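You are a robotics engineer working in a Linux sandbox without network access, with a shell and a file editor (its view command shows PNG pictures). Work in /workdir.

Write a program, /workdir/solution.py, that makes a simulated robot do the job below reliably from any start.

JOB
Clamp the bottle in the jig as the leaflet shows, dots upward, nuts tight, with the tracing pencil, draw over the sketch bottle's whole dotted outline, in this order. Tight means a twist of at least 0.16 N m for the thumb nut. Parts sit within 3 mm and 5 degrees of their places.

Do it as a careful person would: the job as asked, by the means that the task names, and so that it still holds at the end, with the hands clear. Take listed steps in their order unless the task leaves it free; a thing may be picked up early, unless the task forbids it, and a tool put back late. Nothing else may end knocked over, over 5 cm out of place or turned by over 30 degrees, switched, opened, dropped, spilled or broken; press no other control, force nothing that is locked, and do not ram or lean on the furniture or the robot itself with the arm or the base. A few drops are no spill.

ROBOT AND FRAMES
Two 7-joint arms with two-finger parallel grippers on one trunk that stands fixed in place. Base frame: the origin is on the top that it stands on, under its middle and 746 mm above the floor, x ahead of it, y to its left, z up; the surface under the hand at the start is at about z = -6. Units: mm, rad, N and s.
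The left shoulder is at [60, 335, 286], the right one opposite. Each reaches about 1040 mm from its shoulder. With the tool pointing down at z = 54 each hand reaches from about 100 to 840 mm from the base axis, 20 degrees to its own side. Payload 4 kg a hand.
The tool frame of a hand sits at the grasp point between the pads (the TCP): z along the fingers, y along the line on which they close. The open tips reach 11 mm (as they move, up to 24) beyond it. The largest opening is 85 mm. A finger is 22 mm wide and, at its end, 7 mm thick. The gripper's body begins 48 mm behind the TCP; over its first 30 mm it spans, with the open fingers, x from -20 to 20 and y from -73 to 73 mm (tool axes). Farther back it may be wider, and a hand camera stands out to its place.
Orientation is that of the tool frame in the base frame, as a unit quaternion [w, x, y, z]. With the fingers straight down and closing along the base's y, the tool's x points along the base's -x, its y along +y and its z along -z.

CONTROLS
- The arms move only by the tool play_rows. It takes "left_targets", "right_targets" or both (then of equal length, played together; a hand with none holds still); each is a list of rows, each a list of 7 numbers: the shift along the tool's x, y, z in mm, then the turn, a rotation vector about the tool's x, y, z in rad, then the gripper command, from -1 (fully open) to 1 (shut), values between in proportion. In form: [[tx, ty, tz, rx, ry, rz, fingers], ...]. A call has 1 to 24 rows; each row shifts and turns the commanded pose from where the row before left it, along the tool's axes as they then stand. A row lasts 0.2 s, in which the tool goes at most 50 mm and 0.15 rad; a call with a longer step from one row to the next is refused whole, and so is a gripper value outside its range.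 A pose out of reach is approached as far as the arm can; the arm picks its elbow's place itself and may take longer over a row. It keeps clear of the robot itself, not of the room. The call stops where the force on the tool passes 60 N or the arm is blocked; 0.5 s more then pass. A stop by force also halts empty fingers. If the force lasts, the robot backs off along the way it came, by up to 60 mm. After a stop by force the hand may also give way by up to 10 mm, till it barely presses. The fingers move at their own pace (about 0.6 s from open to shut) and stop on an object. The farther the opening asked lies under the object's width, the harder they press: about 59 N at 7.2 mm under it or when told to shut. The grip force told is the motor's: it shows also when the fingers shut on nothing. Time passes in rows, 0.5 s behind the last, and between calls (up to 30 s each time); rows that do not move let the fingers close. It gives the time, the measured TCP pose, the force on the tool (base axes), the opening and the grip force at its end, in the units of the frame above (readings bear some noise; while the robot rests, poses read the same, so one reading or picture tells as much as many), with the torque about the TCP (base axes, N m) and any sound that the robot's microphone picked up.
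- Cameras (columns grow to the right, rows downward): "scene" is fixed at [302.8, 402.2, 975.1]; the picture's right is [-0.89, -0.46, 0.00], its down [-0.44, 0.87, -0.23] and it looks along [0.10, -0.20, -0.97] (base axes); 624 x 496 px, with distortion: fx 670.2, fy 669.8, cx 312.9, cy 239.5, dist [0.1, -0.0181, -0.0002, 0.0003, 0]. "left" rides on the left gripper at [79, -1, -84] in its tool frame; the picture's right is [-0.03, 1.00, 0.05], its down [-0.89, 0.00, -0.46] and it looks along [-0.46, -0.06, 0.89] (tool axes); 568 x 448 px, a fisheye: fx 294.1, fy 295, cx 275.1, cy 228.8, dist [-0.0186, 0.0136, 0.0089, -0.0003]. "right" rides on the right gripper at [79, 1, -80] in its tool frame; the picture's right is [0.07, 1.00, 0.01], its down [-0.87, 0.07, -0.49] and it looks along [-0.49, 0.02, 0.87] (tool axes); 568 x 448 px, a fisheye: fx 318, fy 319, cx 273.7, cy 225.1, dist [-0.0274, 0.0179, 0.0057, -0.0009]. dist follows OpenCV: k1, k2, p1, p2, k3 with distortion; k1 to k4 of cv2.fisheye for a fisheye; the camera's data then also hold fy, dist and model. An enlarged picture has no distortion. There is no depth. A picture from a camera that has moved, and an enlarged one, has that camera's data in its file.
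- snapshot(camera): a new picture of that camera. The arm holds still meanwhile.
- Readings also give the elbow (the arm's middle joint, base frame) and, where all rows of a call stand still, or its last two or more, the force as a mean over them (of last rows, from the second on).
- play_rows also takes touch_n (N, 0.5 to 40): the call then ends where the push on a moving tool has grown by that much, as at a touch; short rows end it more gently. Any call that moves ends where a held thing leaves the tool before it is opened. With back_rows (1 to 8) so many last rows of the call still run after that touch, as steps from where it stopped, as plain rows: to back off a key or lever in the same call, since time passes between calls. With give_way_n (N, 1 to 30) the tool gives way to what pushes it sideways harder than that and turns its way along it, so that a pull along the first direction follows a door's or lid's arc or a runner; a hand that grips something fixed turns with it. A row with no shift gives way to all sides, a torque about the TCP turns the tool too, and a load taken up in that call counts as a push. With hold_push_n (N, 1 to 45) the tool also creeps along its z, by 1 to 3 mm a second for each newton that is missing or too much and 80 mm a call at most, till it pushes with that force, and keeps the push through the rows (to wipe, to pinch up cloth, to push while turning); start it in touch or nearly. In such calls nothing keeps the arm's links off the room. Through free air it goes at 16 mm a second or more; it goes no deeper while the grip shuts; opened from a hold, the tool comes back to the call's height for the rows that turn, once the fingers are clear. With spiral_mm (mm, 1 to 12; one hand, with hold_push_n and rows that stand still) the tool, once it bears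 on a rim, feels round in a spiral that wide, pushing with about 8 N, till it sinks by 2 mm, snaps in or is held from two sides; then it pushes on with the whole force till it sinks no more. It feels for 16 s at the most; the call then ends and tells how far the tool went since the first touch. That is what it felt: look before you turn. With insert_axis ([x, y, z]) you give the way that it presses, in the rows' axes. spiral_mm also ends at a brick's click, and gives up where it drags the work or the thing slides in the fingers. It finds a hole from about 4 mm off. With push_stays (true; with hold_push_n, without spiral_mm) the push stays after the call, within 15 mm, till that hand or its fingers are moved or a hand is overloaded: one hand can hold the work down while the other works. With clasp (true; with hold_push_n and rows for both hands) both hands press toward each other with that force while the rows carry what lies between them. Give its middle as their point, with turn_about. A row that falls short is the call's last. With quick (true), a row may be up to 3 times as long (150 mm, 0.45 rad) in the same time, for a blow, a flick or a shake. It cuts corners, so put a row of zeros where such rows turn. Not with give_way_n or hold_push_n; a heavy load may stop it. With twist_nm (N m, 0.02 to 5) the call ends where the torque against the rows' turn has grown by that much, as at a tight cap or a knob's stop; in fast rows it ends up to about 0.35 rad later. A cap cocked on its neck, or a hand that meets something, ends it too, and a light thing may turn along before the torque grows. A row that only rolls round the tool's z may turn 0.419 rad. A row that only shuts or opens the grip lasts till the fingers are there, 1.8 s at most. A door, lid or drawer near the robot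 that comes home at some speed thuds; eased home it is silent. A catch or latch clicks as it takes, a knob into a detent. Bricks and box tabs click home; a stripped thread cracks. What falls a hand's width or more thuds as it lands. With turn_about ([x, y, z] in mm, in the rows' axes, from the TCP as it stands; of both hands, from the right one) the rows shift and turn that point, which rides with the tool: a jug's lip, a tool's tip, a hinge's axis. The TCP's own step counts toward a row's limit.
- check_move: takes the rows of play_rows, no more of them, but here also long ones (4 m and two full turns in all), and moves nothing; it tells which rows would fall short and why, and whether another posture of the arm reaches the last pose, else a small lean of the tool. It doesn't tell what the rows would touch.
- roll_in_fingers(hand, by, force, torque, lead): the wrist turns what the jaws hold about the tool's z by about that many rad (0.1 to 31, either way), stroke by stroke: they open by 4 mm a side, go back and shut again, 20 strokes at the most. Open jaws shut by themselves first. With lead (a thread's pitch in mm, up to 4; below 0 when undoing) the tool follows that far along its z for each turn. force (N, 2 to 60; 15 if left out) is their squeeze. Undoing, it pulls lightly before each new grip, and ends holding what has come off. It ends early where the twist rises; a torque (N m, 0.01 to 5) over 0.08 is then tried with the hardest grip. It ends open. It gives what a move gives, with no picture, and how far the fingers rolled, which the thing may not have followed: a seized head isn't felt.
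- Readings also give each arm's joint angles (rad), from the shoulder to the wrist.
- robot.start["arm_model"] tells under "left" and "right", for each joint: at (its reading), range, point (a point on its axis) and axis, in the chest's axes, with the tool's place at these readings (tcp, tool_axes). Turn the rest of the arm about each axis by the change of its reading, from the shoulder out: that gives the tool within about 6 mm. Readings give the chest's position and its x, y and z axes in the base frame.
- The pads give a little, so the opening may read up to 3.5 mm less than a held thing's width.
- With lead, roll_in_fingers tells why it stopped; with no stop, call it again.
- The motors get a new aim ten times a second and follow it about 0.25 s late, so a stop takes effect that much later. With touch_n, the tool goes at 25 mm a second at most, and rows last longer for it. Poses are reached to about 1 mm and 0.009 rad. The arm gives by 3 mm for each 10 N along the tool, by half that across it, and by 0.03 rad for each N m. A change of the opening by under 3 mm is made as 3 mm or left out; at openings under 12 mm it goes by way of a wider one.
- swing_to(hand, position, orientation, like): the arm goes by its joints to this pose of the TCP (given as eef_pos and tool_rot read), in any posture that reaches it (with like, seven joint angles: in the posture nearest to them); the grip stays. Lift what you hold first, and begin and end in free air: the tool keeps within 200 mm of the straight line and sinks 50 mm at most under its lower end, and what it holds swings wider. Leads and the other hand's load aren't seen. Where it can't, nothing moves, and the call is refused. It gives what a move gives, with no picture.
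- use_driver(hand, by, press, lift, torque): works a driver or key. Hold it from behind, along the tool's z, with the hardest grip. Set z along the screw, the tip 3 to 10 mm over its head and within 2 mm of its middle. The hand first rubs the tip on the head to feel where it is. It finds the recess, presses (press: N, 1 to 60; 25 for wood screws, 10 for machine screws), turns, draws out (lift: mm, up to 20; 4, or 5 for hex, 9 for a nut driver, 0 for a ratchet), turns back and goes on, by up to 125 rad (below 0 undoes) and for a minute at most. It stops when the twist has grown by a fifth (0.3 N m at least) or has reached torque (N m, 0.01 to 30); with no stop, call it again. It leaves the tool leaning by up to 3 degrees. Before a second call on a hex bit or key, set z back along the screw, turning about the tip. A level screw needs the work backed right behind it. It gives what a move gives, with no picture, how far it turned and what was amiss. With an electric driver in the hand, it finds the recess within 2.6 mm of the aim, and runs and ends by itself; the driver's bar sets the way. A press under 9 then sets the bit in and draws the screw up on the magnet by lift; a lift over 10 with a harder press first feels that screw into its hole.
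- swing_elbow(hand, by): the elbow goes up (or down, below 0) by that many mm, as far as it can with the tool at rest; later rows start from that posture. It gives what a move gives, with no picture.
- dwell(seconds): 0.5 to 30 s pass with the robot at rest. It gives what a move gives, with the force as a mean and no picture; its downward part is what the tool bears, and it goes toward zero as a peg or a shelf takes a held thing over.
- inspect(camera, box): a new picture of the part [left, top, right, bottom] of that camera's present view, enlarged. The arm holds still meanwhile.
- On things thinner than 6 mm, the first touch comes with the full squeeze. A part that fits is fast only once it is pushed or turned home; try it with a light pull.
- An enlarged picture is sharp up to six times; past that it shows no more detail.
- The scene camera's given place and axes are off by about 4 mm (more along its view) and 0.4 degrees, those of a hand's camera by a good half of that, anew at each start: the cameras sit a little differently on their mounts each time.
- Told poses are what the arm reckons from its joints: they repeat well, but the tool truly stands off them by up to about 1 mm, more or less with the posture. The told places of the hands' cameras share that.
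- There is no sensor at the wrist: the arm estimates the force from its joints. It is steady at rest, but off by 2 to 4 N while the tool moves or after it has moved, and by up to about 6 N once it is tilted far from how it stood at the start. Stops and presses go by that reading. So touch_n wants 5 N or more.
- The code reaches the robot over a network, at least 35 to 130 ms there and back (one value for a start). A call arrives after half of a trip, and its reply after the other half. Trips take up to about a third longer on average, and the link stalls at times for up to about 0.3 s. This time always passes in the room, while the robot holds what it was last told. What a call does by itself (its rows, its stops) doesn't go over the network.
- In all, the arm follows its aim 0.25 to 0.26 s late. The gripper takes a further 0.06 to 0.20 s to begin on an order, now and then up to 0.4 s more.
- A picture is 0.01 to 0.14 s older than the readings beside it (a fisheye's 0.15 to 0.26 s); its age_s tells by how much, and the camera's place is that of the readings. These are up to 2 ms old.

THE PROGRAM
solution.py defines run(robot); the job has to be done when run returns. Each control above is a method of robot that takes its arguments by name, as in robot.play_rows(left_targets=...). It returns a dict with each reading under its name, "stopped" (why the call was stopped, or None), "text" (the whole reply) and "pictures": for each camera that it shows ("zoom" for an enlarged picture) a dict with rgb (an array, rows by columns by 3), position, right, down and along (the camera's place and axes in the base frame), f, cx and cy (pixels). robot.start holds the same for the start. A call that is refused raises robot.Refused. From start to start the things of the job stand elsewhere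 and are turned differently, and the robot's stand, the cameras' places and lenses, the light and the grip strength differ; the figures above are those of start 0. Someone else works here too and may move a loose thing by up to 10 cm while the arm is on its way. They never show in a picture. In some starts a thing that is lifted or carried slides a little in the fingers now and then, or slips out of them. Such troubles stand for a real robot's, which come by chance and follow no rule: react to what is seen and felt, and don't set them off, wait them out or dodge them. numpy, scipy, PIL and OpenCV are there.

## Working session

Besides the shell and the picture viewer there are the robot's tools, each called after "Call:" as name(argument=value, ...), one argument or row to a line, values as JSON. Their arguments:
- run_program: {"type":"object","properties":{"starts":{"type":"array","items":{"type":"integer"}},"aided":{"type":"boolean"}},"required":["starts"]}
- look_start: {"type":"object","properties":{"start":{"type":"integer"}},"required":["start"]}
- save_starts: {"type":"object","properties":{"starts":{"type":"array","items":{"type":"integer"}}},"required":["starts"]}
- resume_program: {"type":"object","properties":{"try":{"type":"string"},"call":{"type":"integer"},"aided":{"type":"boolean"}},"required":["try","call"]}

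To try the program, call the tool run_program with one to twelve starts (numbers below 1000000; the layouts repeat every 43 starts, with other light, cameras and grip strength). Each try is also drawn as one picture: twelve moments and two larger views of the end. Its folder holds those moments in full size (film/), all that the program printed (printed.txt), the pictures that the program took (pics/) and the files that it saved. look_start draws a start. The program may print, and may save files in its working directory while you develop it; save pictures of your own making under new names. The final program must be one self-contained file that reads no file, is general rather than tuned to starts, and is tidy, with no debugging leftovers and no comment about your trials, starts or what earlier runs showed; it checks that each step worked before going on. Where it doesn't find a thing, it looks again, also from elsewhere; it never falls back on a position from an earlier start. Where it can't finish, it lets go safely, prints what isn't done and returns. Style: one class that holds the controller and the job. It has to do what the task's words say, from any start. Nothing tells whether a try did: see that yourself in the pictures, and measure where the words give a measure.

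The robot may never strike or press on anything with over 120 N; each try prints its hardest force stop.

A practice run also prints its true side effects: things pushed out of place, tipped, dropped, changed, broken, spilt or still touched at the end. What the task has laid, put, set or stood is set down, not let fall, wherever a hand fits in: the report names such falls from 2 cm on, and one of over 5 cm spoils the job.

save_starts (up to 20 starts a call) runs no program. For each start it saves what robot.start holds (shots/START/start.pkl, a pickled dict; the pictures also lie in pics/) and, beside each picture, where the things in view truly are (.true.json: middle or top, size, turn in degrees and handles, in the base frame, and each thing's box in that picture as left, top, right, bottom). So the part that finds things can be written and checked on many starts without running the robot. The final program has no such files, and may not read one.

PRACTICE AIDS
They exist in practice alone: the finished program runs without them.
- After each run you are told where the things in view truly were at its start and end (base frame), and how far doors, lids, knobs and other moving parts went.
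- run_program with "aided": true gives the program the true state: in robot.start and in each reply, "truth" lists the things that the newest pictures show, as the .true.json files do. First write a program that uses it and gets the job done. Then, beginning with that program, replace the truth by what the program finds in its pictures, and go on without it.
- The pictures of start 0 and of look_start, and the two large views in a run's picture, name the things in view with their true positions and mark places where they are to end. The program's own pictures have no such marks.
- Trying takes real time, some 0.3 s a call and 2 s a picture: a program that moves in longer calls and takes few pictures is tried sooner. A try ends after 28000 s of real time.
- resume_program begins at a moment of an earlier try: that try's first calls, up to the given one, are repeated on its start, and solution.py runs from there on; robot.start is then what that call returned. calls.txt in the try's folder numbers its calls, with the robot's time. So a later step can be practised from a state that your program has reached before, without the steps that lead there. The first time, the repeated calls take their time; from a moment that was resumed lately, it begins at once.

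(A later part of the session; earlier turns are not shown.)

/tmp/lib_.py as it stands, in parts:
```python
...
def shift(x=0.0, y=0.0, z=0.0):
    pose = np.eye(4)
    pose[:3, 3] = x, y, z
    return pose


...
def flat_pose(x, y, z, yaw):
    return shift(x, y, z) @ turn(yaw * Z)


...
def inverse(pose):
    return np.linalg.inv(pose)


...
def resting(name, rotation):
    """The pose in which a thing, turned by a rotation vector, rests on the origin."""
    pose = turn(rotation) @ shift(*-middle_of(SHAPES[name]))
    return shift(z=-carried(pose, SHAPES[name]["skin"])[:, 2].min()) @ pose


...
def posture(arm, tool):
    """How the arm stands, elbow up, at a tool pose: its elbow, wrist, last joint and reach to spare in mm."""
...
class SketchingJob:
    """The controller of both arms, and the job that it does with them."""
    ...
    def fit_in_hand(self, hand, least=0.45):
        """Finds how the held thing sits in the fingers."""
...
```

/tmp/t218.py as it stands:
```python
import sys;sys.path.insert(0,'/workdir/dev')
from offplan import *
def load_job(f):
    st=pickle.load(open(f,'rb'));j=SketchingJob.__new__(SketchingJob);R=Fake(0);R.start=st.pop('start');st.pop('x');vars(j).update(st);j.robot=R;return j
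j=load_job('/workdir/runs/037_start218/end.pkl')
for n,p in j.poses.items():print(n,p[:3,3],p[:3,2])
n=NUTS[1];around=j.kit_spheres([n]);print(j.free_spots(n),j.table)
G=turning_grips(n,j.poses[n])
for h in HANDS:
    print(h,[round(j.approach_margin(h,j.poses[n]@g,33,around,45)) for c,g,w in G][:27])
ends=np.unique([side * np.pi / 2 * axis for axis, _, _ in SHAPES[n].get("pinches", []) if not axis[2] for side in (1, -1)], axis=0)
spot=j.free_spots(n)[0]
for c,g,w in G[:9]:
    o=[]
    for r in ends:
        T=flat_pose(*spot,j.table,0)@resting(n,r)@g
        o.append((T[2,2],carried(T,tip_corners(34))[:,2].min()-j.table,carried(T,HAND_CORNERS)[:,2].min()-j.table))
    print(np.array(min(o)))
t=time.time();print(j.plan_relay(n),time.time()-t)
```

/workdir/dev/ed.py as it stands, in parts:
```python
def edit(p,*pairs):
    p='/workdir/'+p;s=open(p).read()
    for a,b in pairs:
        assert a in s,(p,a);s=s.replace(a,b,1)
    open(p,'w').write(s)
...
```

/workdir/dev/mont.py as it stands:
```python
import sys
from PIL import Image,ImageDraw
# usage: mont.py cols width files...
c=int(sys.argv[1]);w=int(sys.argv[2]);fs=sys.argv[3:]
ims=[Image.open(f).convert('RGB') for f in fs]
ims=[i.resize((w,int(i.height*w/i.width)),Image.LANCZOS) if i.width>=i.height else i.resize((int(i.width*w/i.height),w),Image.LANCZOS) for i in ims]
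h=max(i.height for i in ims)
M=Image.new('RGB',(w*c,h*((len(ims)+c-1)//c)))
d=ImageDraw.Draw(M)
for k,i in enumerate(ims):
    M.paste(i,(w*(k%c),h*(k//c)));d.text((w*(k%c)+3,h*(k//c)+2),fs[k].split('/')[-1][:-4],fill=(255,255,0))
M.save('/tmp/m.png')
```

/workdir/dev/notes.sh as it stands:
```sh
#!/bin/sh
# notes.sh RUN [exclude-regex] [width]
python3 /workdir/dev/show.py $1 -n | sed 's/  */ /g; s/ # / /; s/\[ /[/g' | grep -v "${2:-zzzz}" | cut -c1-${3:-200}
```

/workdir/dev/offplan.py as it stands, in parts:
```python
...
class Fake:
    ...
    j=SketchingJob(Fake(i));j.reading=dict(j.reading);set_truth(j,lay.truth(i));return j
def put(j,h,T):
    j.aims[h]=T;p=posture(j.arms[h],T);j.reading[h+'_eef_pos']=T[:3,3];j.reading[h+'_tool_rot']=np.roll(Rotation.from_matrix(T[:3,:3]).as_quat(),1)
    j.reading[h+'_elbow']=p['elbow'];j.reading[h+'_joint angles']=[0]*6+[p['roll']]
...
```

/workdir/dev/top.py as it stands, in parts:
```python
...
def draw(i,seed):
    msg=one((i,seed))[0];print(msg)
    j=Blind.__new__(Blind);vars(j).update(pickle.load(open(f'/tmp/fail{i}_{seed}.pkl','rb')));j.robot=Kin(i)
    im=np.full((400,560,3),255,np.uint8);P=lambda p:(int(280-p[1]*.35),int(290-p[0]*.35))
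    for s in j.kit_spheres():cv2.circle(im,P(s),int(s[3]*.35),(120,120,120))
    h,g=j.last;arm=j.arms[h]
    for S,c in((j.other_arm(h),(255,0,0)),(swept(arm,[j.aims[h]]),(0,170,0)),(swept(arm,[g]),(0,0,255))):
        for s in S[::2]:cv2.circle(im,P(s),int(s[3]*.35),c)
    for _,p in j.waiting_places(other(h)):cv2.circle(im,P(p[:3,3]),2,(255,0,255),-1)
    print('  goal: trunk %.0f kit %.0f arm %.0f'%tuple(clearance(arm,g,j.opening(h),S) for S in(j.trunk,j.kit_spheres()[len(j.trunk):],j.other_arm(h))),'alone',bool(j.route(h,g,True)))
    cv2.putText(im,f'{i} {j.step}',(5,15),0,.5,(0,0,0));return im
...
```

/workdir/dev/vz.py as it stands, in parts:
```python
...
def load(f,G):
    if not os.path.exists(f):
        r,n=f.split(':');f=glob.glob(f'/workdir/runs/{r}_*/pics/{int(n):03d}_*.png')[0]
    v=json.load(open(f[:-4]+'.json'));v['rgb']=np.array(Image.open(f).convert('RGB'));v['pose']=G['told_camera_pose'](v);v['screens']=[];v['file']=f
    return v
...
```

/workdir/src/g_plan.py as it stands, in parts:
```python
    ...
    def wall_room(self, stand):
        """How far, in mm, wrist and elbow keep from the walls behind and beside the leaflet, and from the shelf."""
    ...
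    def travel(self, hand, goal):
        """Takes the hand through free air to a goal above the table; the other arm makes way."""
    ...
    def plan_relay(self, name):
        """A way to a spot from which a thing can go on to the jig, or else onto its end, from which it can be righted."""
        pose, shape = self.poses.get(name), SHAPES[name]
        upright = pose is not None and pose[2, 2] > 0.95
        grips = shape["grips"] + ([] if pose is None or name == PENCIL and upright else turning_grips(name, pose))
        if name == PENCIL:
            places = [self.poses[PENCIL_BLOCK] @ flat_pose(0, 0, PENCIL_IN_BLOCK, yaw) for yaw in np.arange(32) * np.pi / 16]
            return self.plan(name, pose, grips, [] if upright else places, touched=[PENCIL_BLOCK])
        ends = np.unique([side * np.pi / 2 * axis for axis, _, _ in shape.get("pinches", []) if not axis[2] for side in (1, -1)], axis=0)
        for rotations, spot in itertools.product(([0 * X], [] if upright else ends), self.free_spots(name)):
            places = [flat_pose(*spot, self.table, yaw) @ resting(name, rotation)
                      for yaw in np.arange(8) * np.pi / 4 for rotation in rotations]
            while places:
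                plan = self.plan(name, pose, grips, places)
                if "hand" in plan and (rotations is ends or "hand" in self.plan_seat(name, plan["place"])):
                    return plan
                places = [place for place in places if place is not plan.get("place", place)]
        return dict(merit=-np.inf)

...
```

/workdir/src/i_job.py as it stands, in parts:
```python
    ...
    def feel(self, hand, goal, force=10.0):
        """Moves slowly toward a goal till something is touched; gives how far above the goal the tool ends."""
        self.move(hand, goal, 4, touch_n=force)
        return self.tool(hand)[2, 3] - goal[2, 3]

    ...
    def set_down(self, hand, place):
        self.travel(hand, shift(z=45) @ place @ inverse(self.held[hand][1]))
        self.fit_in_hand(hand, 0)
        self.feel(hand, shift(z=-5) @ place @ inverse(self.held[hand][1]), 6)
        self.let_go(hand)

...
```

```bash
cd /workdir/dev && export OMP_NUM_THREADS=1; python3 - <<'E'
from ed import *
edit('src/g_plan.py',('flat_pose(*spot, self.table, yaw) @ resting(name, rotation)','flat_pose(*spot, self.table + 7, yaw) @ resting(name, rotation)'))
edit('src/i_job.py',('''        self.travel(hand, shift(z=45) @ place @ inverse(self.held[hand][1]))
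        self.fit_in_hand(hand, 0)
        self.feel(hand, shift(z=-5) @ place''','''        self.travel(hand, shift(z=25) @ place @ inverse(self.held[hand][1]))
        self.fit_in_hand(hand, 0)
        self.feel(hand, shift(z=-12) @ place'''))
edit('dev/offplan.py',("def put(j,h,T):","""def load_job(f):
    st=pickle.load(open('/workdir/runs/'+f,'rb'));j=SketchingJob.__new__(SketchingJob);R=Fake(0);R.start=st.pop('start');st.pop('x');vars(j).update(st);j.robot=R;j.note=print;return j
def put(j,h,T):"""))
edit('dev/top.py',("'alone',bool","'wall %.0f roll %.2f spare %.0f'%(j.wall_room(posture(arm,g)),posture(arm,g)['roll'],posture(arm,g)['spare']),j.held.keys(),'alone',bool"))
E
python3 /tmp/t218.py | tail -8 | cut -c1-100; python3 top.py 100 1 5 6 9 10 11 | cut -c1-150
```

```text
[-0.82 -1.16 67.35]
{'merit': np.float64(20.79999999999952), 'hand': 'left', 'grip': array([[ -0.83,  -0.  ,   0.56,  -8
       [  0.  ,  -1.  ,  -0.  ,  -0.  ],
       [  0.56,   0.  ,   0.83, -14.56],
       [  0.  ,   0.  ,   0.  ,   1.  ]]), 'width': 24, 'gape': 20, 'place': array([[  0. ,   1. ,  
       [ -0. ,  -0. ,  -1. , -13. ],
       [ -1. ,   0. ,   0. ,   8.5],
       [  0. ,   0. ,   0. ,   1. ]])} 12.345030784606934
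1/100 sim 179 cpu 19  worst 9 upset first thumb nut 0 REACH(fitti the belly chock roll)*2 [fitting the clamp bar: r way for the right hand]*6 [fitting
  goal: trunk 8 kit 77 arm 26 wall 424 roll 2.10 spare 246 dict_keys([]) alone False
6/100 sim 550 cpu 45 r26/9/B r25/9/B l10 worst (-14, 'fitting the ', 'arm', 'fetch>take>rise>move') upset belly chock 2 relay belly chock 18 REACH(fit
  goal: trunk 11 kit 65 arm -28 wall 357 roll -1.72 spare 216 dict_keys([]) alone False
10/100 sim 421 cpu 20 r28/9/B r23/9/B r4 worst 0 upset clamp bar 1 [fitti the belly chock: r way for the right hand]
  goal: trunk 38 kit 35 arm 5 wall 56 roll 0.68 spare 163 dict_keys([]) alone True
5/100 sim 509 cpu 30 l27/9/B l21/9/B r4 worst (-17, 'tightening t', 'arm', 'draw>one>attempt>screw') upset neck chock 1 relay clamp bar -7 relay clamp
  goal: trunk 42 kit 74 arm 80 wall 199 roll -2.77 spare 244 dict_keys(['left']) alone False
9/100 sim 558 cpu 36 r22/9/B r27/9/B r4 worst (-11, 'tightening t', 'arm', 'screw>__exit__>holding_down>move') upset tracing pencil 0 [tracicing the o
  goal: trunk 42 kit 40 arm 80 wall 288 roll -2.21 spare 190 dict_keys(['left']) alone False
11/100 sim 459 cpu 29 r19/9/B r9/5/B r-9 worst 1 upset neck chock 1 relay neck chock 19 relay neck chock 30 [fittig the neck chock: ar way for the lef
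  goal: trunk 29 kit 80 arm 80 wall 439 roll -2.57 spare 99 dict_keys(['left']) alone False
```

View /tmp/m.png

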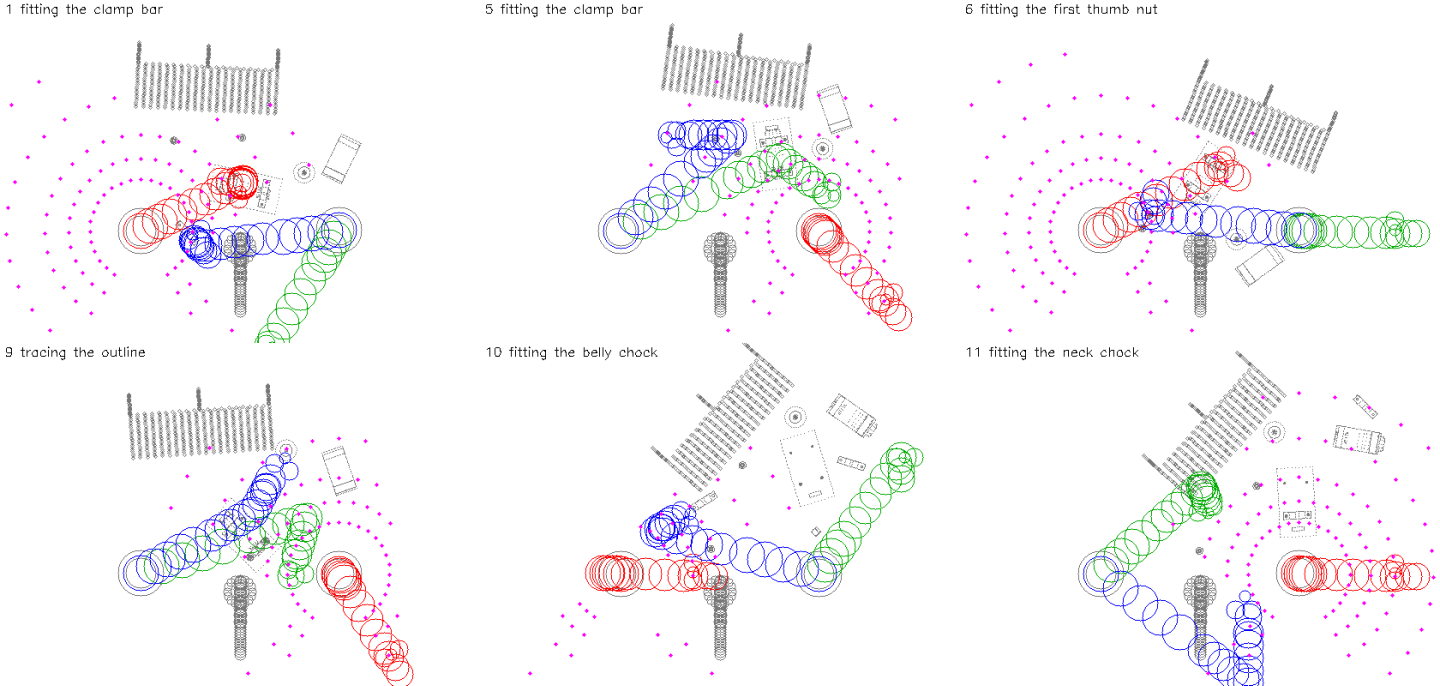

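Call:
run_program(
  starts=[259,262,265,270,273,275,276,280,283,287,291,294],
)

```text
start 259: the program ran to its end; ended at 1758 s after 1254 calls; force stops 0; side effects: none; picture: runs/039_start259/film.png
truly, at the start (base frame, mm): jig base middle [183.0, -44.0, 42.0], turned 78.0 degrees; belly chock middle [195.0, 206.0, 7.0], turned -83.0 degrees; neck chock middle [414.0, -167.0, 12.0], turned 27.0 degrees; sketch bottle middle [291.0, -334.0, 31.0], turned -116.0 degrees; clamp bar middle [52.0, 176.0, 4.0], turned -47.0 degrees; thumb nut middle [363.0, -59.0, -1.0], turned 143.0 degrees; thumb nut middle [369.0, -7.0, -1.0], turned -79.0 degrees; tracing pencil middle [330.0, -190.0, 60.0], turned -140.0 degrees; sketching leaflet middle [554.0, 110.0, 120.0], turned -93.0 degrees; bottle rest middle [299.0, -338.0, 9.0], turned 154.0 degrees; pencil block middle [330.0, -190.0, 15.0], turned -94.0 degrees; art brush middle [698.0, -574.0, 117.0], turned 22.0 degrees; art brush middle [708.0, -582.0, 119.0], turned 25.0 degrees; acrylic tub middle [748.0, -382.0, 27.0], turned -95.0 degrees; art brush middle [708.0, -600.0, 119.0], turned -22.0 degrees; art brush middle [700.0, -609.0, 119.0], turned -55.0 degrees
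truly, at the end (base frame, mm): jig base middle [181.0, -25.0, 42.0], turned 71.0 degrees; belly chock middle [196.0, 17.0, 27.0], turned 71.0 degrees; neck chock middle [160.0, -86.0, 32.0], turned 71.0 degrees; sketch bottle middle [182.0, -24.0, 52.0], turned 161.0 degrees; clamp bar middle [160.0, -87.0, 64.0], turned 71.0 degrees; thumb nut middle [195.0, -98.0, 83.0], turned -161.0 degrees; thumb nut middle [125.0, -74.0, 83.0], turned 3.0 degrees; tracing pencil middle [329.0, -190.0, 60.0], turned -145.0 degrees; pencil block middle [329.0, -189.0, 15.0], turned -94.0 degrees; bottle rest middle [300.0, -338.0, 9.0], turned 154.0 degrees; sketching leaflet middle [554.0, 110.0, 120.0], turned -93.0 degrees
CRASH e()
                                                                   ^^^^^^^^^^^^
<run_path>.Late

start 262: the program ran to its end; ended at 1569 s after 1263 calls; force stops 0; side effects: none; picture: runs/039_start262/film.png
truly, at the start (base frame, mm): jig base middle [300.0, -229.0, 43.0], turned -50.0 degrees; belly chock middle [193.0, -16.0, 8.0], turned 140.0 degrees; neck chock middle [283.0, -490.0, 13.0], turned -13.0 degrees; sketch bottle middle [543.0, -465.0, 31.0], turned -28.0 degrees; clamp bar middle [384.0, -137.0, 5.0], turned -35.0 degrees; thumb nut middle [132.0, -286.0, 0.0], turned -106.0 degrees; thumb nut middle [146.0, -105.0, 0.0], turned 34.0 degrees; tracing pencil middle [458.0, -319.0, 61.0], turned 120.0 degrees; sketching leaflet middle [547.0, -2.0, 121.0], turned -56.0 degrees; pencil block middle [458.0, -319.0, 16.0], turned -58.0 degrees; bottle rest middle [547.0, -456.0, 10.0], turned -118.0 degrees
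truly, at the end (base frame, mm): jig base middle [320.0, -243.0, 43.0], turned -57.0 degrees; belly chock middle [344.0, -280.0, 28.0], turned 123.0 degrees; neck chock middle [285.0, -188.0, 33.0], turned 123.0 degrees; sketch bottle middle [321.0, -243.0, 52.0], turned 33.0 degrees; clamp bar middle [285.0, -188.0, 65.0], turned -57.0 degrees; thumb nut middle [316.0, -168.0, 84.0], turned -133.0 degrees; thumb nut middle [254.0, -208.0, 84.0], turned -47.0 degrees; tracing pencil middle [458.0, -319.0, 61.0], turned -162.0 degrees; pencil block middle [458.0, -320.0, 16.0], turned -56.0 degrees; sketching leaflet middle [547.0, -2.0, 121.0], turned -56.0 degrees; bottle rest middle [547.0, -456.0, 10.0], turned -118.0 degrees
The bottle is clamped, its outline is traced and the pencil is back in its block.

start 265: the program ran to its end; ended at 1767 s after 1334 calls; force stops 0; side effects: none; picture: runs/039_start265/film.png
truly, at the start (base frame, mm): jig base middle [272.0, -250.0, 46.0], turned -166.0 degrees; belly chock middle [495.0, -454.0, 11.0], turned 120.0 degrees; neck chock middle [84.0, -73.0, 16.0], turned -90.0 degrees; sketch bottle middle [289.0, -584.0, 35.0], turned -98.0 degrees; clamp bar middle [215.0, 2.0, 8.0], turned 56.0 degrees; thumb nut middle [386.0, -67.0, 3.0], turned 2.0 degrees; thumb nut middle [307.0, -45.0, 3.0], turned 122.0 degrees; tracing pencil middle [319.0, -395.0, 64.0], turned 57.0 degrees; sketching leaflet middle [554.0, -109.0, 139.0], turned -83.0 degrees; bottle rest middle [299.0, -585.0, 13.0], turned 172.0 degrees; sketching brush holder middle [639.0, -836.0, 77.0], turned -70.0 degrees; pencil block middle [319.0, -395.0, 19.0], turned -68.0 degrees
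truly, at the end (base frame, mm): jig base middle [271.0, -249.0, 46.0], turned -166.0 degrees; belly chock middle [228.0, -260.0, 31.0], turned 14.0 degrees; neck chock middle [334.0, -233.0, 36.0], turned -166.0 degrees; sketch bottle middle [270.0, -249.0, 56.0], turned -76.0 degrees; clamp bar middle [334.0, -233.0, 68.0], turned 14.0 degrees; thumb nut middle [325.0, -197.0, 87.0], turned 177.0 degrees; thumb nut middle [343.0, -269.0, 87.0], turned -76.0 degrees; tracing pencil middle [236.0, -246.0, 165.0], turned -17.0 degrees; pencil block middle [318.0, -395.0, 19.0], turned -69.0 degrees; sketching leaflet middle [554.0, -109.0, 139.0], turned -83.0 degrees; bottle rest middle [299.0, -585.0, 13.0], turned 172.0 degrees
CRASH e()
                                                                   ^^^^^^^^^^^^
<run_path>.Late

start 270: the program ran to its end; ended at 1770 s after 1420 calls; force stops 0; side effects: none; picture: runs/039_start270/film.png
truly, at the start (base frame, mm): jig base middle [321.0, 285.0, 41.0], turned 9.0 degrees; belly chock middle [455.0, 411.0, 6.0], turned 120.0 degrees; neck chock middle [193.0, 156.0, 11.0], turned -154.0 degrees; sketch bottle middle [250.0, -52.0, 30.0], turned -130.0 degrees; clamp bar middle [738.0, 369.0, 3.0], turned 4.0 degrees; thumb nut middle [548.0, 171.0, -2.0], turned -56.0 degrees; thumb nut middle [474.0, 157.0, -2.0], turned 163.0 degrees; tracing pencil middle [384.0, 98.0, 59.0], turned 151.0 degrees; pencil block middle [384.0, 98.0, 14.0], turned -159.0 degrees; sketching leaflet middle [624.0, 12.0, 120.0], turned -131.0 degrees; bottle rest middle [257.0, -58.0, 8.0], turned 140.0 degrees
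truly, at the end (base frame, mm): jig base middle [322.0, 285.0, 41.0], turned 9.0 degrees; belly chock middle [366.0, 292.0, 26.0], turned -171.0 degrees; neck chock middle [258.0, 275.0, 31.0], turned -171.0 degrees; sketch bottle middle [323.0, 285.0, 51.0], turned 99.0 degrees; clamp bar middle [257.0, 275.0, 63.0], turned -171.0 degrees; thumb nut middle [263.0, 238.0, 82.0], turned -28.0 degrees; thumb nut middle [252.0, 311.0, 82.0], turned -81.0 degrees; tracing pencil middle [367.0, 303.0, 154.0], turned -160.0 degrees; pencil block middle [384.0, 98.0, 14.0], turned -159.0 degrees; art brush middle [183.0, -445.0, 109.0], turned -98.0 degrees; art brush middle [154.0, -430.0, 111.0], turned -175.0 degrees; art brush middle [172.0, -449.0, 111.0], turned -96.0 degrees; art brush middle [157.0, -441.0, 111.0], turned -143.0 degrees; sketching leaflet middle [624.0, 12.0, 120.0], turned -131.0 degrees; sketching brush holder middle [174.0, -428.0, 62.0], turned 167.0 degrees; bottle rest middle [257.0, -59.0, 8.0], turned 140.0 degrees
CRASH e()
                                                                   ^^^^^^^^^^^^
<run_path>.Late

start 273: the program ran to its end; ended at 1676 s after 1278 calls; force stops 0; side effects: none; picture: runs/039_start273/film.png
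truly, at the start (base frame, mm): jig base middle [203.0, 215.0, 42.0], turned -101.0 degrees; belly chock middle [211.0, 383.0, 7.0], turned -117.0 degrees; neck chock middle [19.0, 134.0, 12.0], turned 17.0 degrees; sketch bottle middle [176.0, -56.0, 30.0], turned -99.0 degrees; clamp bar middle [235.0, 479.0, 4.0], turned 12.0 degrees; thumb nut middle [280.0, 145.0, -1.0], turned -137.0 degrees; thumb nut middle [350.0, 265.0, -1.0], turned -172.0 degrees; tracing pencil middle [346.0, 62.0, 60.0], turned -101.0 degrees; pencil block middle [346.0, 62.0, 15.0], turned -74.0 degrees; sketching leaflet middle [533.0, 230.0, 135.0], turned -91.0 degrees; bottle rest middle [185.0, -57.0, 9.0], turned 171.0 degrees
truly, at the end (base frame, mm): jig base middle [245.0, 204.0, 42.0], turned -126.0 degrees; belly chock middle [219.0, 168.0, 27.0], turned -126.0 degrees; neck chock middle [283.0, 257.0, 32.0], turned -126.0 degrees; sketch bottle middle [245.0, 203.0, 51.0], turned -36.0 degrees; clamp bar middle [283.0, 257.0, 64.0], turned -126.0 degrees; thumb nut middle [313.0, 235.0, 83.0], turned 102.0 degrees; thumb nut middle [253.0, 279.0, 83.0], turned -21.0 degrees; tracing pencil middle [346.0, 63.0, 60.0], turned -68.0 degrees; pencil block middle [346.0, 63.0, 15.0], turned -74.0 degrees; bottle rest middle [185.0, -57.0, 9.0], turned 171.0 degrees; sketching leaflet middle [533.0, 230.0, 135.0], turned -91.0 degrees
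The bottle is clamped, its outline is traced and the pencil is back in its block.

start 275: the program ran to its end; ended at 1767 s after 1289 calls; force stops 0; side effects: none; picture: runs/039_start275/film.png
truly, at the start (base frame, mm): jig base middle [162.0, 84.0, 43.0], turned 87.0 degrees; belly chock middle [271.0, -85.0, 8.0], turned 0.0 degrees; neck chock middle [277.0, 150.0, 13.0], turned -1.0 degrees; sketch bottle middle [219.0, 311.0, 32.0], turned 100.0 degrees; clamp bar middle [64.0, -232.0, 5.0], turned -59.0 degrees; thumb nut middle [160.0, -71.0, 0.0], turned -7.0 degrees; thumb nut middle [61.0, -60.0, 0.0], turned -176.0 degrees; tracing pencil middle [47.0, 171.0, 61.0], turned -151.0 degrees; bottle rest middle [210.0, 309.0, 10.0], turned 10.0 degrees; pencil block middle [47.0, 171.0, 16.0], turned 69.0 degrees
truly, at the end (base frame, mm): jig base middle [162.0, 84.0, 43.0], turned 87.0 degrees; belly chock middle [165.0, 127.0, 28.0], turned 87.0 degrees; neck chock middle [159.0, 19.0, 33.0], turned -93.0 degrees; sketch bottle middle [163.0, 82.0, 53.0], turned 176.0 degrees; clamp bar middle [159.0, 18.0, 65.0], turned 87.0 degrees; thumb nut middle [122.0, 21.0, 84.0], turned 114.0 degrees; thumb nut middle [196.0, 17.0, 84.0], turned -116.0 degrees; tracing pencil middle [161.0, 76.0, 155.0], turned 89.0 degrees; art brush middle [-134.0, 656.0, 115.0], turned -155.0 degrees; art brush middle [-144.0, 663.0, 117.0], turned -153.0 degrees; art brush middle [-137.0, 690.0, 117.0], turned 128.0 degrees; art brush middle [-145.0, 680.0, 117.0], turned 160.0 degrees; pencil block middle [47.0, 172.0, 16.0], turned 69.0 degrees; sketching brush holder middle [-125.0, 673.0, 66.0], turned 110.0 degrees; bottle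 rest middle [210.0, 310.0, 10.0], turned 10.0 degrees; acrylic tub middle [-278.0, 598.0, 29.0], turned 102.0 degrees
CRASH e()
                                                                   ^^^^^^^^^^^^
<run_path>.Late

start 276: the program ran to its end; ended at 299 s after 236 calls; force stops 0; side effects: none; picture: runs/039_start276/film.png
truly, at the start (base frame, mm): jig base middle [334.0, 269.0, 45.0], turned -141.0 degrees; belly chock middle [135.0, 204.0, 10.0], turned -21.0 degrees; neck chock middle [475.0, 358.0, 15.0], turned 64.0 degrees; sketch bottle middle [152.0, 2.0, 34.0], turned -150.0 degrees; clamp bar middle [398.0, 457.0, 7.0], turned -49.0 degrees; thumb nut middle [639.0, 447.0, 2.0], turned 149.0 degrees; thumb nut middle [655.0, 367.0, 2.0], turned -150.0 degrees; tracing pencil middle [273.0, 86.0, 63.0], turned -71.0 degrees; sketching leaflet middle [520.0, 54.0, 130.0], turned -128.0 degrees; pencil block middle [273.0, 86.0, 18.0], turned -113.0 degrees; bottle rest middle [157.0, -7.0, 12.0], turned 120.0 degrees
truly, at the end (base frame, mm): jig base middle [334.0, 268.0, 45.0], turned -141.0 degrees; belly chock middle [300.0, 240.0, 30.0], turned 39.0 degrees; neck chock middle [385.0, 309.0, 35.0], turned -141.0 degrees; sketch bottle middle [334.0, 268.0, 55.0], turned -51.0 degrees; clamp bar middle [398.0, 457.0, 7.0], turned -49.0 degrees; thumb nut middle [639.0, 447.0, 2.0], turned 149.0 degrees; thumb nut middle [655.0, 367.0, 2.0], turned -150.0 degrees; tracing pencil middle [273.0, 86.0, 63.0], turned -71.0 degrees; pencil block middle [273.0, 86.0, 18.0], turned -113.0 degrees; bottle rest middle [156.0, -7.0, 12.0], turned 120.0 degrees; sketching leaflet middle [520.0, 54.0, 130.0],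 turned -128.0 degrees
Stopped, as there is no clear way for the right hand. Not done: turning the dots upward, fitting the clamp bar, fitting the first thumb nut, fitting the second thumb nut, tightening the first thumb nut, tightening the second thumb nut, tracing the outline, putting the pencil back, checking the bottle.

start 280: the program ran to its end; ended at 1438 s after 1119 calls; force stops 0; side effects: none; picture: runs/039_start280/film.png
truly, at the start (base frame, mm): jig base middle [316.0, -346.0, 44.0], turned 82.0 degrees; belly chock middle [368.0, -116.0, 9.0], turned 99.0 degrees; neck chock middle [363.0, -508.0, 14.0], turned 132.0 degrees; sketch bottle middle [555.0, -528.0, 33.0], turned -55.0 degrees; clamp bar middle [301.0, -58.0, 6.0], turned 166.0 degrees; thumb nut middle [147.0, -176.0, 1.0], turned 4.0 degrees; thumb nut middle [216.0, -142.0, 1.0], turned 131.0 degrees; tracing pencil middle [510.0, -404.0, 62.0], turned 93.0 degrees; pencil block middle [510.0, -404.0, 17.0], turned -50.0 degrees; sketching leaflet middle [534.0, -38.0, 134.0], turned -45.0 degrees; bottle rest middle [563.0, -523.0, 11.0], turned -145.0 degrees
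truly, at the end (base frame, mm): jig base middle [316.0, -347.0, 44.0], turned 82.0 degrees; belly chock middle [322.0, -303.0, 29.0], turned -98.0 degrees; neck chock middle [307.0, -411.0, 34.0], turned -98.0 degrees; sketch bottle middle [316.0, -346.0, 54.0], turned 171.0 degrees; clamp bar middle [306.0, -412.0, 66.0], turned 82.0 degrees; thumb nut middle [270.0, -406.0, 85.0], turned -174.0 degrees; thumb nut middle [343.0, -416.0, 85.0], turned -167.0 degrees; tracing pencil middle [510.0, -405.0, 62.0], turned -113.0 degrees; pencil block middle [510.0, -405.0, 17.0], turned -50.0 degrees; bottle rest middle [563.0, -522.0, 11.0], turned -145.0 degrees; sketching leaflet middle [534.0, -38.0, 134.0], turned -45.0 degrees
The bottle is clamped, its outline is traced and the pencil is back in its block.

start 283: the program ran to its end; ended at 1448 s after 1165 calls; force stops 0; side effects: none; picture: runs/039_start283/film.png
truly, at the start (base frame, mm): jig base middle [368.0, -219.0, 42.0], turned 36.0 degrees; belly chock middle [444.0, -396.0, 7.0], turned 143.0 degrees; neck chock middle [331.0, -26.0, 12.0], turned 89.0 degrees; sketch bottle middle [567.0, -391.0, 31.0], turned -60.0 degrees; clamp bar middle [162.0, -168.0, 4.0], turned 128.0 degrees; thumb nut middle [252.0, -79.0, -1.0], turned 77.0 degrees; thumb nut middle [84.0, -75.0, -1.0], turned 176.0 degrees; tracing pencil middle [516.0, -281.0, 60.0], turned 146.0 degrees; sketching leaflet middle [532.0, 3.0, 123.0], turned -43.0 degrees; pencil block middle [516.0, -281.0, 15.0], turned -71.0 degrees; bottle rest middle [575.0, -387.0, 9.0], turned -150.0 degrees
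truly, at the end (base frame, mm): jig base middle [368.0, -219.0, 42.0], turned 36.0 degrees; belly chock middle [404.0, -194.0, 27.0], turned -144.0 degrees; neck chock middle [316.0, -257.0, 32.0], turned 36.0 degrees; sketch bottle middle [369.0, -219.0, 52.0], turned 126.0 degrees; clamp bar middle [315.0, -257.0, 64.0], turned 36.0 degrees; thumb nut middle [294.0, -227.0, 83.0], turned 91.0 degrees; thumb nut middle [337.0, -287.0, 83.0], turned -82.0 degrees; tracing pencil middle [516.0, -280.0, 60.0], turned -162.0 degrees; pencil block middle [516.0, -281.0, 15.0], turned -71.0 degrees; sketching leaflet middle [532.0, 3.0, 123.0], turned -43.0 degrees; bottle rest middle [575.0, -387.0, 9.0], turned -150.0 degrees
The bottle is clamped, its outline is traced and the pencil is back in its block.

start 287: the program ran to its end; ended at 1642 s after 1259 calls; force stops 0; side effects: none; picture: runs/039_start287/film.png
truly, at the start (base frame, mm): jig base middle [335.0, 8.0, 44.0], turned 96.0 degrees; belly chock middle [483.0, -70.0, 9.0], turned 144.0 degrees; neck chock middle [97.0, -211.0, 14.0], turned 115.0 degrees; sketch bottle middle [778.0, -113.0, 33.0], turned 12.0 degrees; clamp bar middle [392.0, -244.0, 6.0], turned 62.0 degrees; thumb nut middle [481.0, 73.0, 1.0], turned 157.0 degrees; thumb nut middle [154.0, -27.0, 1.0], turned 92.0 degrees; tracing pencil middle [609.0, -37.0, 62.0], turned 51.0 degrees; sketching leaflet middle [472.0, 283.0, 136.0], turned 7.0 degrees; pencil block middle [609.0, -37.0, 17.0], turned 10.0 degrees; acrylic tub middle [850.0, 374.0, 29.0], turned 14.0 degrees; bottle rest middle [777.0, -103.0, 11.0], turned -78.0 degrees
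truly, at the end (base frame, mm): jig base middle [334.0, 8.0, 44.0], turned 95.0 degrees; belly chock middle [329.0, 52.0, 29.0], turned -85.0 degrees; neck chock middle [339.0, -56.0, 34.0], turned 95.0 degrees; sketch bottle middle [333.0, 9.0, 54.0], turned -175.0 degrees; clamp bar middle [339.0, -57.0, 66.0], turned 95.0 degrees; thumb nut middle [303.0, -60.0, 85.0], turned -128.0 degrees; thumb nut middle [376.0, -53.0, 85.0], turned 166.0 degrees; tracing pencil middle [609.0, -37.0, 62.0], turned -105.0 degrees; pencil block middle [610.0, -37.0, 17.0], turned 10.0 degrees; sketching leaflet middle [472.0, 283.0, 136.0], turned 7.0 degrees
The bottle is clamped, its outline is traced and the pencil is back in its block.

start 291: the program ran to its end; ended at 1608 s after 1206 calls; force stops 0; side effects: none; picture: runs/039_start291/film.png
truly, at the start (base frame, mm): jig base middle [370.0, -267.0, 45.0], turned -43.0 degrees; belly chock middle [381.0, -85.0, 10.0], turned 113.0 degrees; neck chock middle [163.0, -57.0, 15.0], turned -63.0 degrees; sketch bottle middle [502.0, -519.0, 34.0], turned -70.0 degrees; clamp bar middle [506.0, -182.0, 7.0], turned -78.0 degrees; thumb nut middle [235.0, -391.0, 2.0], turned 164.0 degrees; thumb nut middle [433.0, -110.0, 2.0], turned 145.0 degrees; tracing pencil middle [581.0, -307.0, 63.0], turned -104.0 degrees; sketching leaflet middle [572.0, 16.0, 132.0], turned -41.0 degrees; bottle rest middle [511.0, -516.0, 12.0], turned -160.0 degrees; pencil block middle [581.0, -307.0, 18.0], turned -38.0 degrees
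truly, at the end (base frame, mm): jig base middle [369.0, -260.0, 45.0], turned -42.0 degrees; belly chock middle [402.0, -290.0, 30.0], turned 138.0 degrees; neck chock middle [320.0, -216.0, 35.0], turned -42.0 degrees; sketch bottle middle [370.0, -260.0, 55.0], turned 48.0 degrees; clamp bar middle [320.0, -216.0, 67.0], turned -42.0 degrees; thumb nut middle [346.0, -189.0, 86.0], turned 122.0 degrees; thumb nut middle [296.0, -244.0, 86.0], turned 78.0 degrees; tracing pencil middle [581.0, -307.0, 63.0], turned -99.0 degrees; pencil block middle [581.0, -307.0, 18.0], turned -38.0 degrees; sketching leaflet middle [572.0, 16.0, 132.0], turned -41.0 degrees; bottle rest middle [511.0, -516.0, 12.0], turned -160.0 degrees
The bottle is clamped, its outline is traced and the pencil is back in its block.

start 294: the program ran to its end; ended at 220 s after 171 calls; force stops 0; side effects: none; picture: runs/039_start294/film.png
truly, at the start (base frame, mm): jig base middle [267.0, 217.0, 46.0], turned -98.0 degrees; belly chock middle [299.0, 523.0, 11.0], turned 178.0 degrees; neck chock middle [184.0, 495.0, 16.0], turned -21.0 degrees; sketch bottle middle [148.0, -64.0, 35.0], turned -65.0 degrees; clamp bar middle [175.0, 240.0, 8.0], turned -8.0 degrees; thumb nut middle [371.0, 134.0, 3.0], turned -36.0 degrees; thumb nut middle [320.0, 369.0, 3.0], turned 84.0 degrees; tracing pencil middle [335.0, 18.0, 64.0], turned 105.0 degrees; pencil block middle [335.0, 18.0, 19.0], turned -77.0 degrees; bottle rest middle [157.0, -60.0, 13.0], turned -155.0 degrees; sketching leaflet middle [587.0, 275.0, 131.0], turned -78.0 degrees
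truly, at the end (base frame, mm): jig base middle [267.0, 217.0, 46.0], turned -98.0 degrees; belly chock middle [261.0, 174.0, 31.0], turned -98.0 degrees; neck chock middle [275.0, 282.0, 36.0], turned -98.0 degrees; sketch bottle middle [340.0, -162.0, 23.0], turned -69.0 degrees; clamp bar middle [175.0, 240.0, 8.0], turned -8.0 degrees; thumb nut middle [371.0, 134.0, 3.0], turned -36.0 degrees; thumb nut middle [320.0, 369.0, 3.0], turned 84.0 degrees; tracing pencil middle [335.0, 18.0, 64.0], turned 105.0 degrees; pencil block middle [335.0, 18.0, 19.0], turned -77.0 degrees; bottle rest middle [156.0, -60.0, 13.0], turned -155.0 degrees; sketching leaflet middle [587.0, 275.0, 131.0], turned -78.0 degrees; art brush middle [621.0, -336.0, 127.0], turned 23.0 degrees; art brush middle [632.0, -344.0, 128.0], turned 27.0 degrees; art brush middle [624.0, -372.0, 129.0], turned -53.0 degrees; art brush middle [632.0, -362.0, 128.0], turned -21.0 degrees; sketching brush holder middle [611.0, -354.0, 75.0], turned -71.0 degrees
Stopped, as there is no clear way for the right hand. Not done: fitting the sketch bottle, turning the dots upward, fitting the clamp bar, fitting the first thumb nut, fitting the second thumb nut, tightening the first thumb nut, tightening the second thumb nut, tracing the outline, putting the pencil back, checking the bottle.
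```

```bash
cd /workdir/dev; grep -A4 -E "^(08:5|09:[2-5]0)" /tmp/mem.txt | sed -n '1,12p;150,162p'; for s in 259 262 265 270 273 275 276 280 283 287 291 294; do echo "== $s: $(./notes.sh 039_start$s | grep STEP | awk '{printf "%s ",$NF}')"; ./notes.sh 039_start$s | grep -E "TROUBLE|shift|relay|tight " | cut -c1-110; done
```

```text
08:50:04
Mem:            3983        1496        2106          13         619        2487
174768 5.9 python3.13
167356 5.2 python3.13
165596 5.5 python3.13
--
08:50:34
Mem:            3983        1417        2172          13         632        2566
176604 5.7 python3.13
168524 5.3 python3.13
167428 5.6 python3.13
--
--
09:40:35
Mem:            3983        1462        2511          13         258        2521
182264 1.4 python3.13
180556 1.2 python3.13
167236 2.0 python3.13
--
09:50:06
Mem:            3983         853        3081          13         298        3130
180576 1.1 python3.13
165604 1.4 python3.13
164756 2.2 python3.13
--
== 259: 0 73 156 236 301 343 442 489 542 635 736 994 1300 1713 
452 TROUBLE the first thumb nut isn't between the fingers
507 TROUBLE the jig has moved
633 tight 0.31116432418824697 -0.9668871792305964
814 tight 0.30378385180710765 3.113539233952949
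1216 TROUBLE the right hand was stopped on its way
== 262: 0 39 107 154 205 211 254 325 371 448 481 712 964 1491 1520 
353 TROUBLE the first thumb nut isn't between the fingers
377 TROUBLE the jig has moved
502 tight 0.33775787725586925 4.2393224547112425
658 tight 0.36663543091655265 1.253145933910659
== 265: 0 65 93 173 228 276 336 366 446 484 558 614 921 1212 
66 TROUBLE the fingers missed the belly chock
254 TROUBLE the clamp bar slipped out of the fingers
340 TROUBLE the first thumb nut slipped out of the fingers
634 tight 0.31627201497017976 -0.9470005373967467
804 tight 0.30682488614385756 1.7216580306115645
== 270: 0 116 160 244 306 390 439 513 564 1036 1316 
809 tight 0.20990806873281223 -0.06428186502084543
977 tight 0.3086307854137448 0.3010722600713933
== 273: 0 53 106 198 248 294 357 428 496 824 861 1180 1606 1633 
580 tight 0.3197390324468025 1.7663415562026188
580 shift jig base 130.175190317405 True
602 TROUBLE there is no room to turn the second thumb nut
814 tight 0.29512161589201436 0.916277374947768
== 275: 0 47 112 170 228 234 365 421 454 576 871 1171 1525 
183 relay clamp bar 15.999999999981798 [0. 0. 1. 100. -180. -0.52]
208 relay clamp bar 30 [0. 0. 1. 100. -180. -0.52]
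317 TROUBLE the second thumb nut slipped out of the fingers
584 tight 0.440386728884375 2.155412723554079
761 tight 0.4181306298364188 -0.4526313420259811
1103 TROUBLE the pencil doesn't follow the outline
== 276: 0 59 136 198 252 265 276 287 
200 TROUBLE there is no clear way for the right hand
211 TROUBLE there is no clear way for the right hand
222 TROUBLE there is no clear way for the right hand
233 TROUBLE there is no clear way for the right hand
== 280: 0 64 123 193 248 280 334 387 443 720 984 1372 1404 
522 tight 0.3062067855594576 1.4036336983233468
675 tight 0.3225965744039463 0.7536405435553633
== 283: 0 35 95 162 222 228 290 342 394 664 933 1395 1413 
488 tight 0.3158306404452589 0.06856873118499607
643 tight 0.30042358193277313 1.1852207676321598
== 287: 0 89 148 189 218 287 346 396 509 556 820 1094 1169 1563 1594 
135 TROUBLE there is no clear way for the left hand
582 tight 0.34053067054896324 5.559112694305469
752 tight 0.3384451219512195 2.794765187824595
803 TROUBLE the jig can't be held down
== 291: 0 42 115 173 224 231 274 340 402 463 510 586 873 1134 1542 1568 
344 TROUBLE the first thumb nut isn't between the fingers
374 TROUBLE the jig has moved
422 TROUBLE the first thumb nut isn't between the fingers
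603 tight 0.36685550082101803 -1.498113953708625
756 tight 0.3026081906157142 2.8870621021192164
== 294: 0 39 106 161 193 198 202 
148 TROUBLE there is no clear way for the right hand
152 TROUBLE there is no clear way for the right hand
156 TROUBLE there is no clear way for the right hand
160 TROUBLE there is no clear way for the right hand
```

```bash
cd /workdir/dev && F=""; for s in 259 262 273 280 283 287 291; do F="$F $(ls -v ../runs/039_start$s/skin*.png | tail -1)"; done; python3 mont.py 3 640 $F
```

```text
(no output)
```

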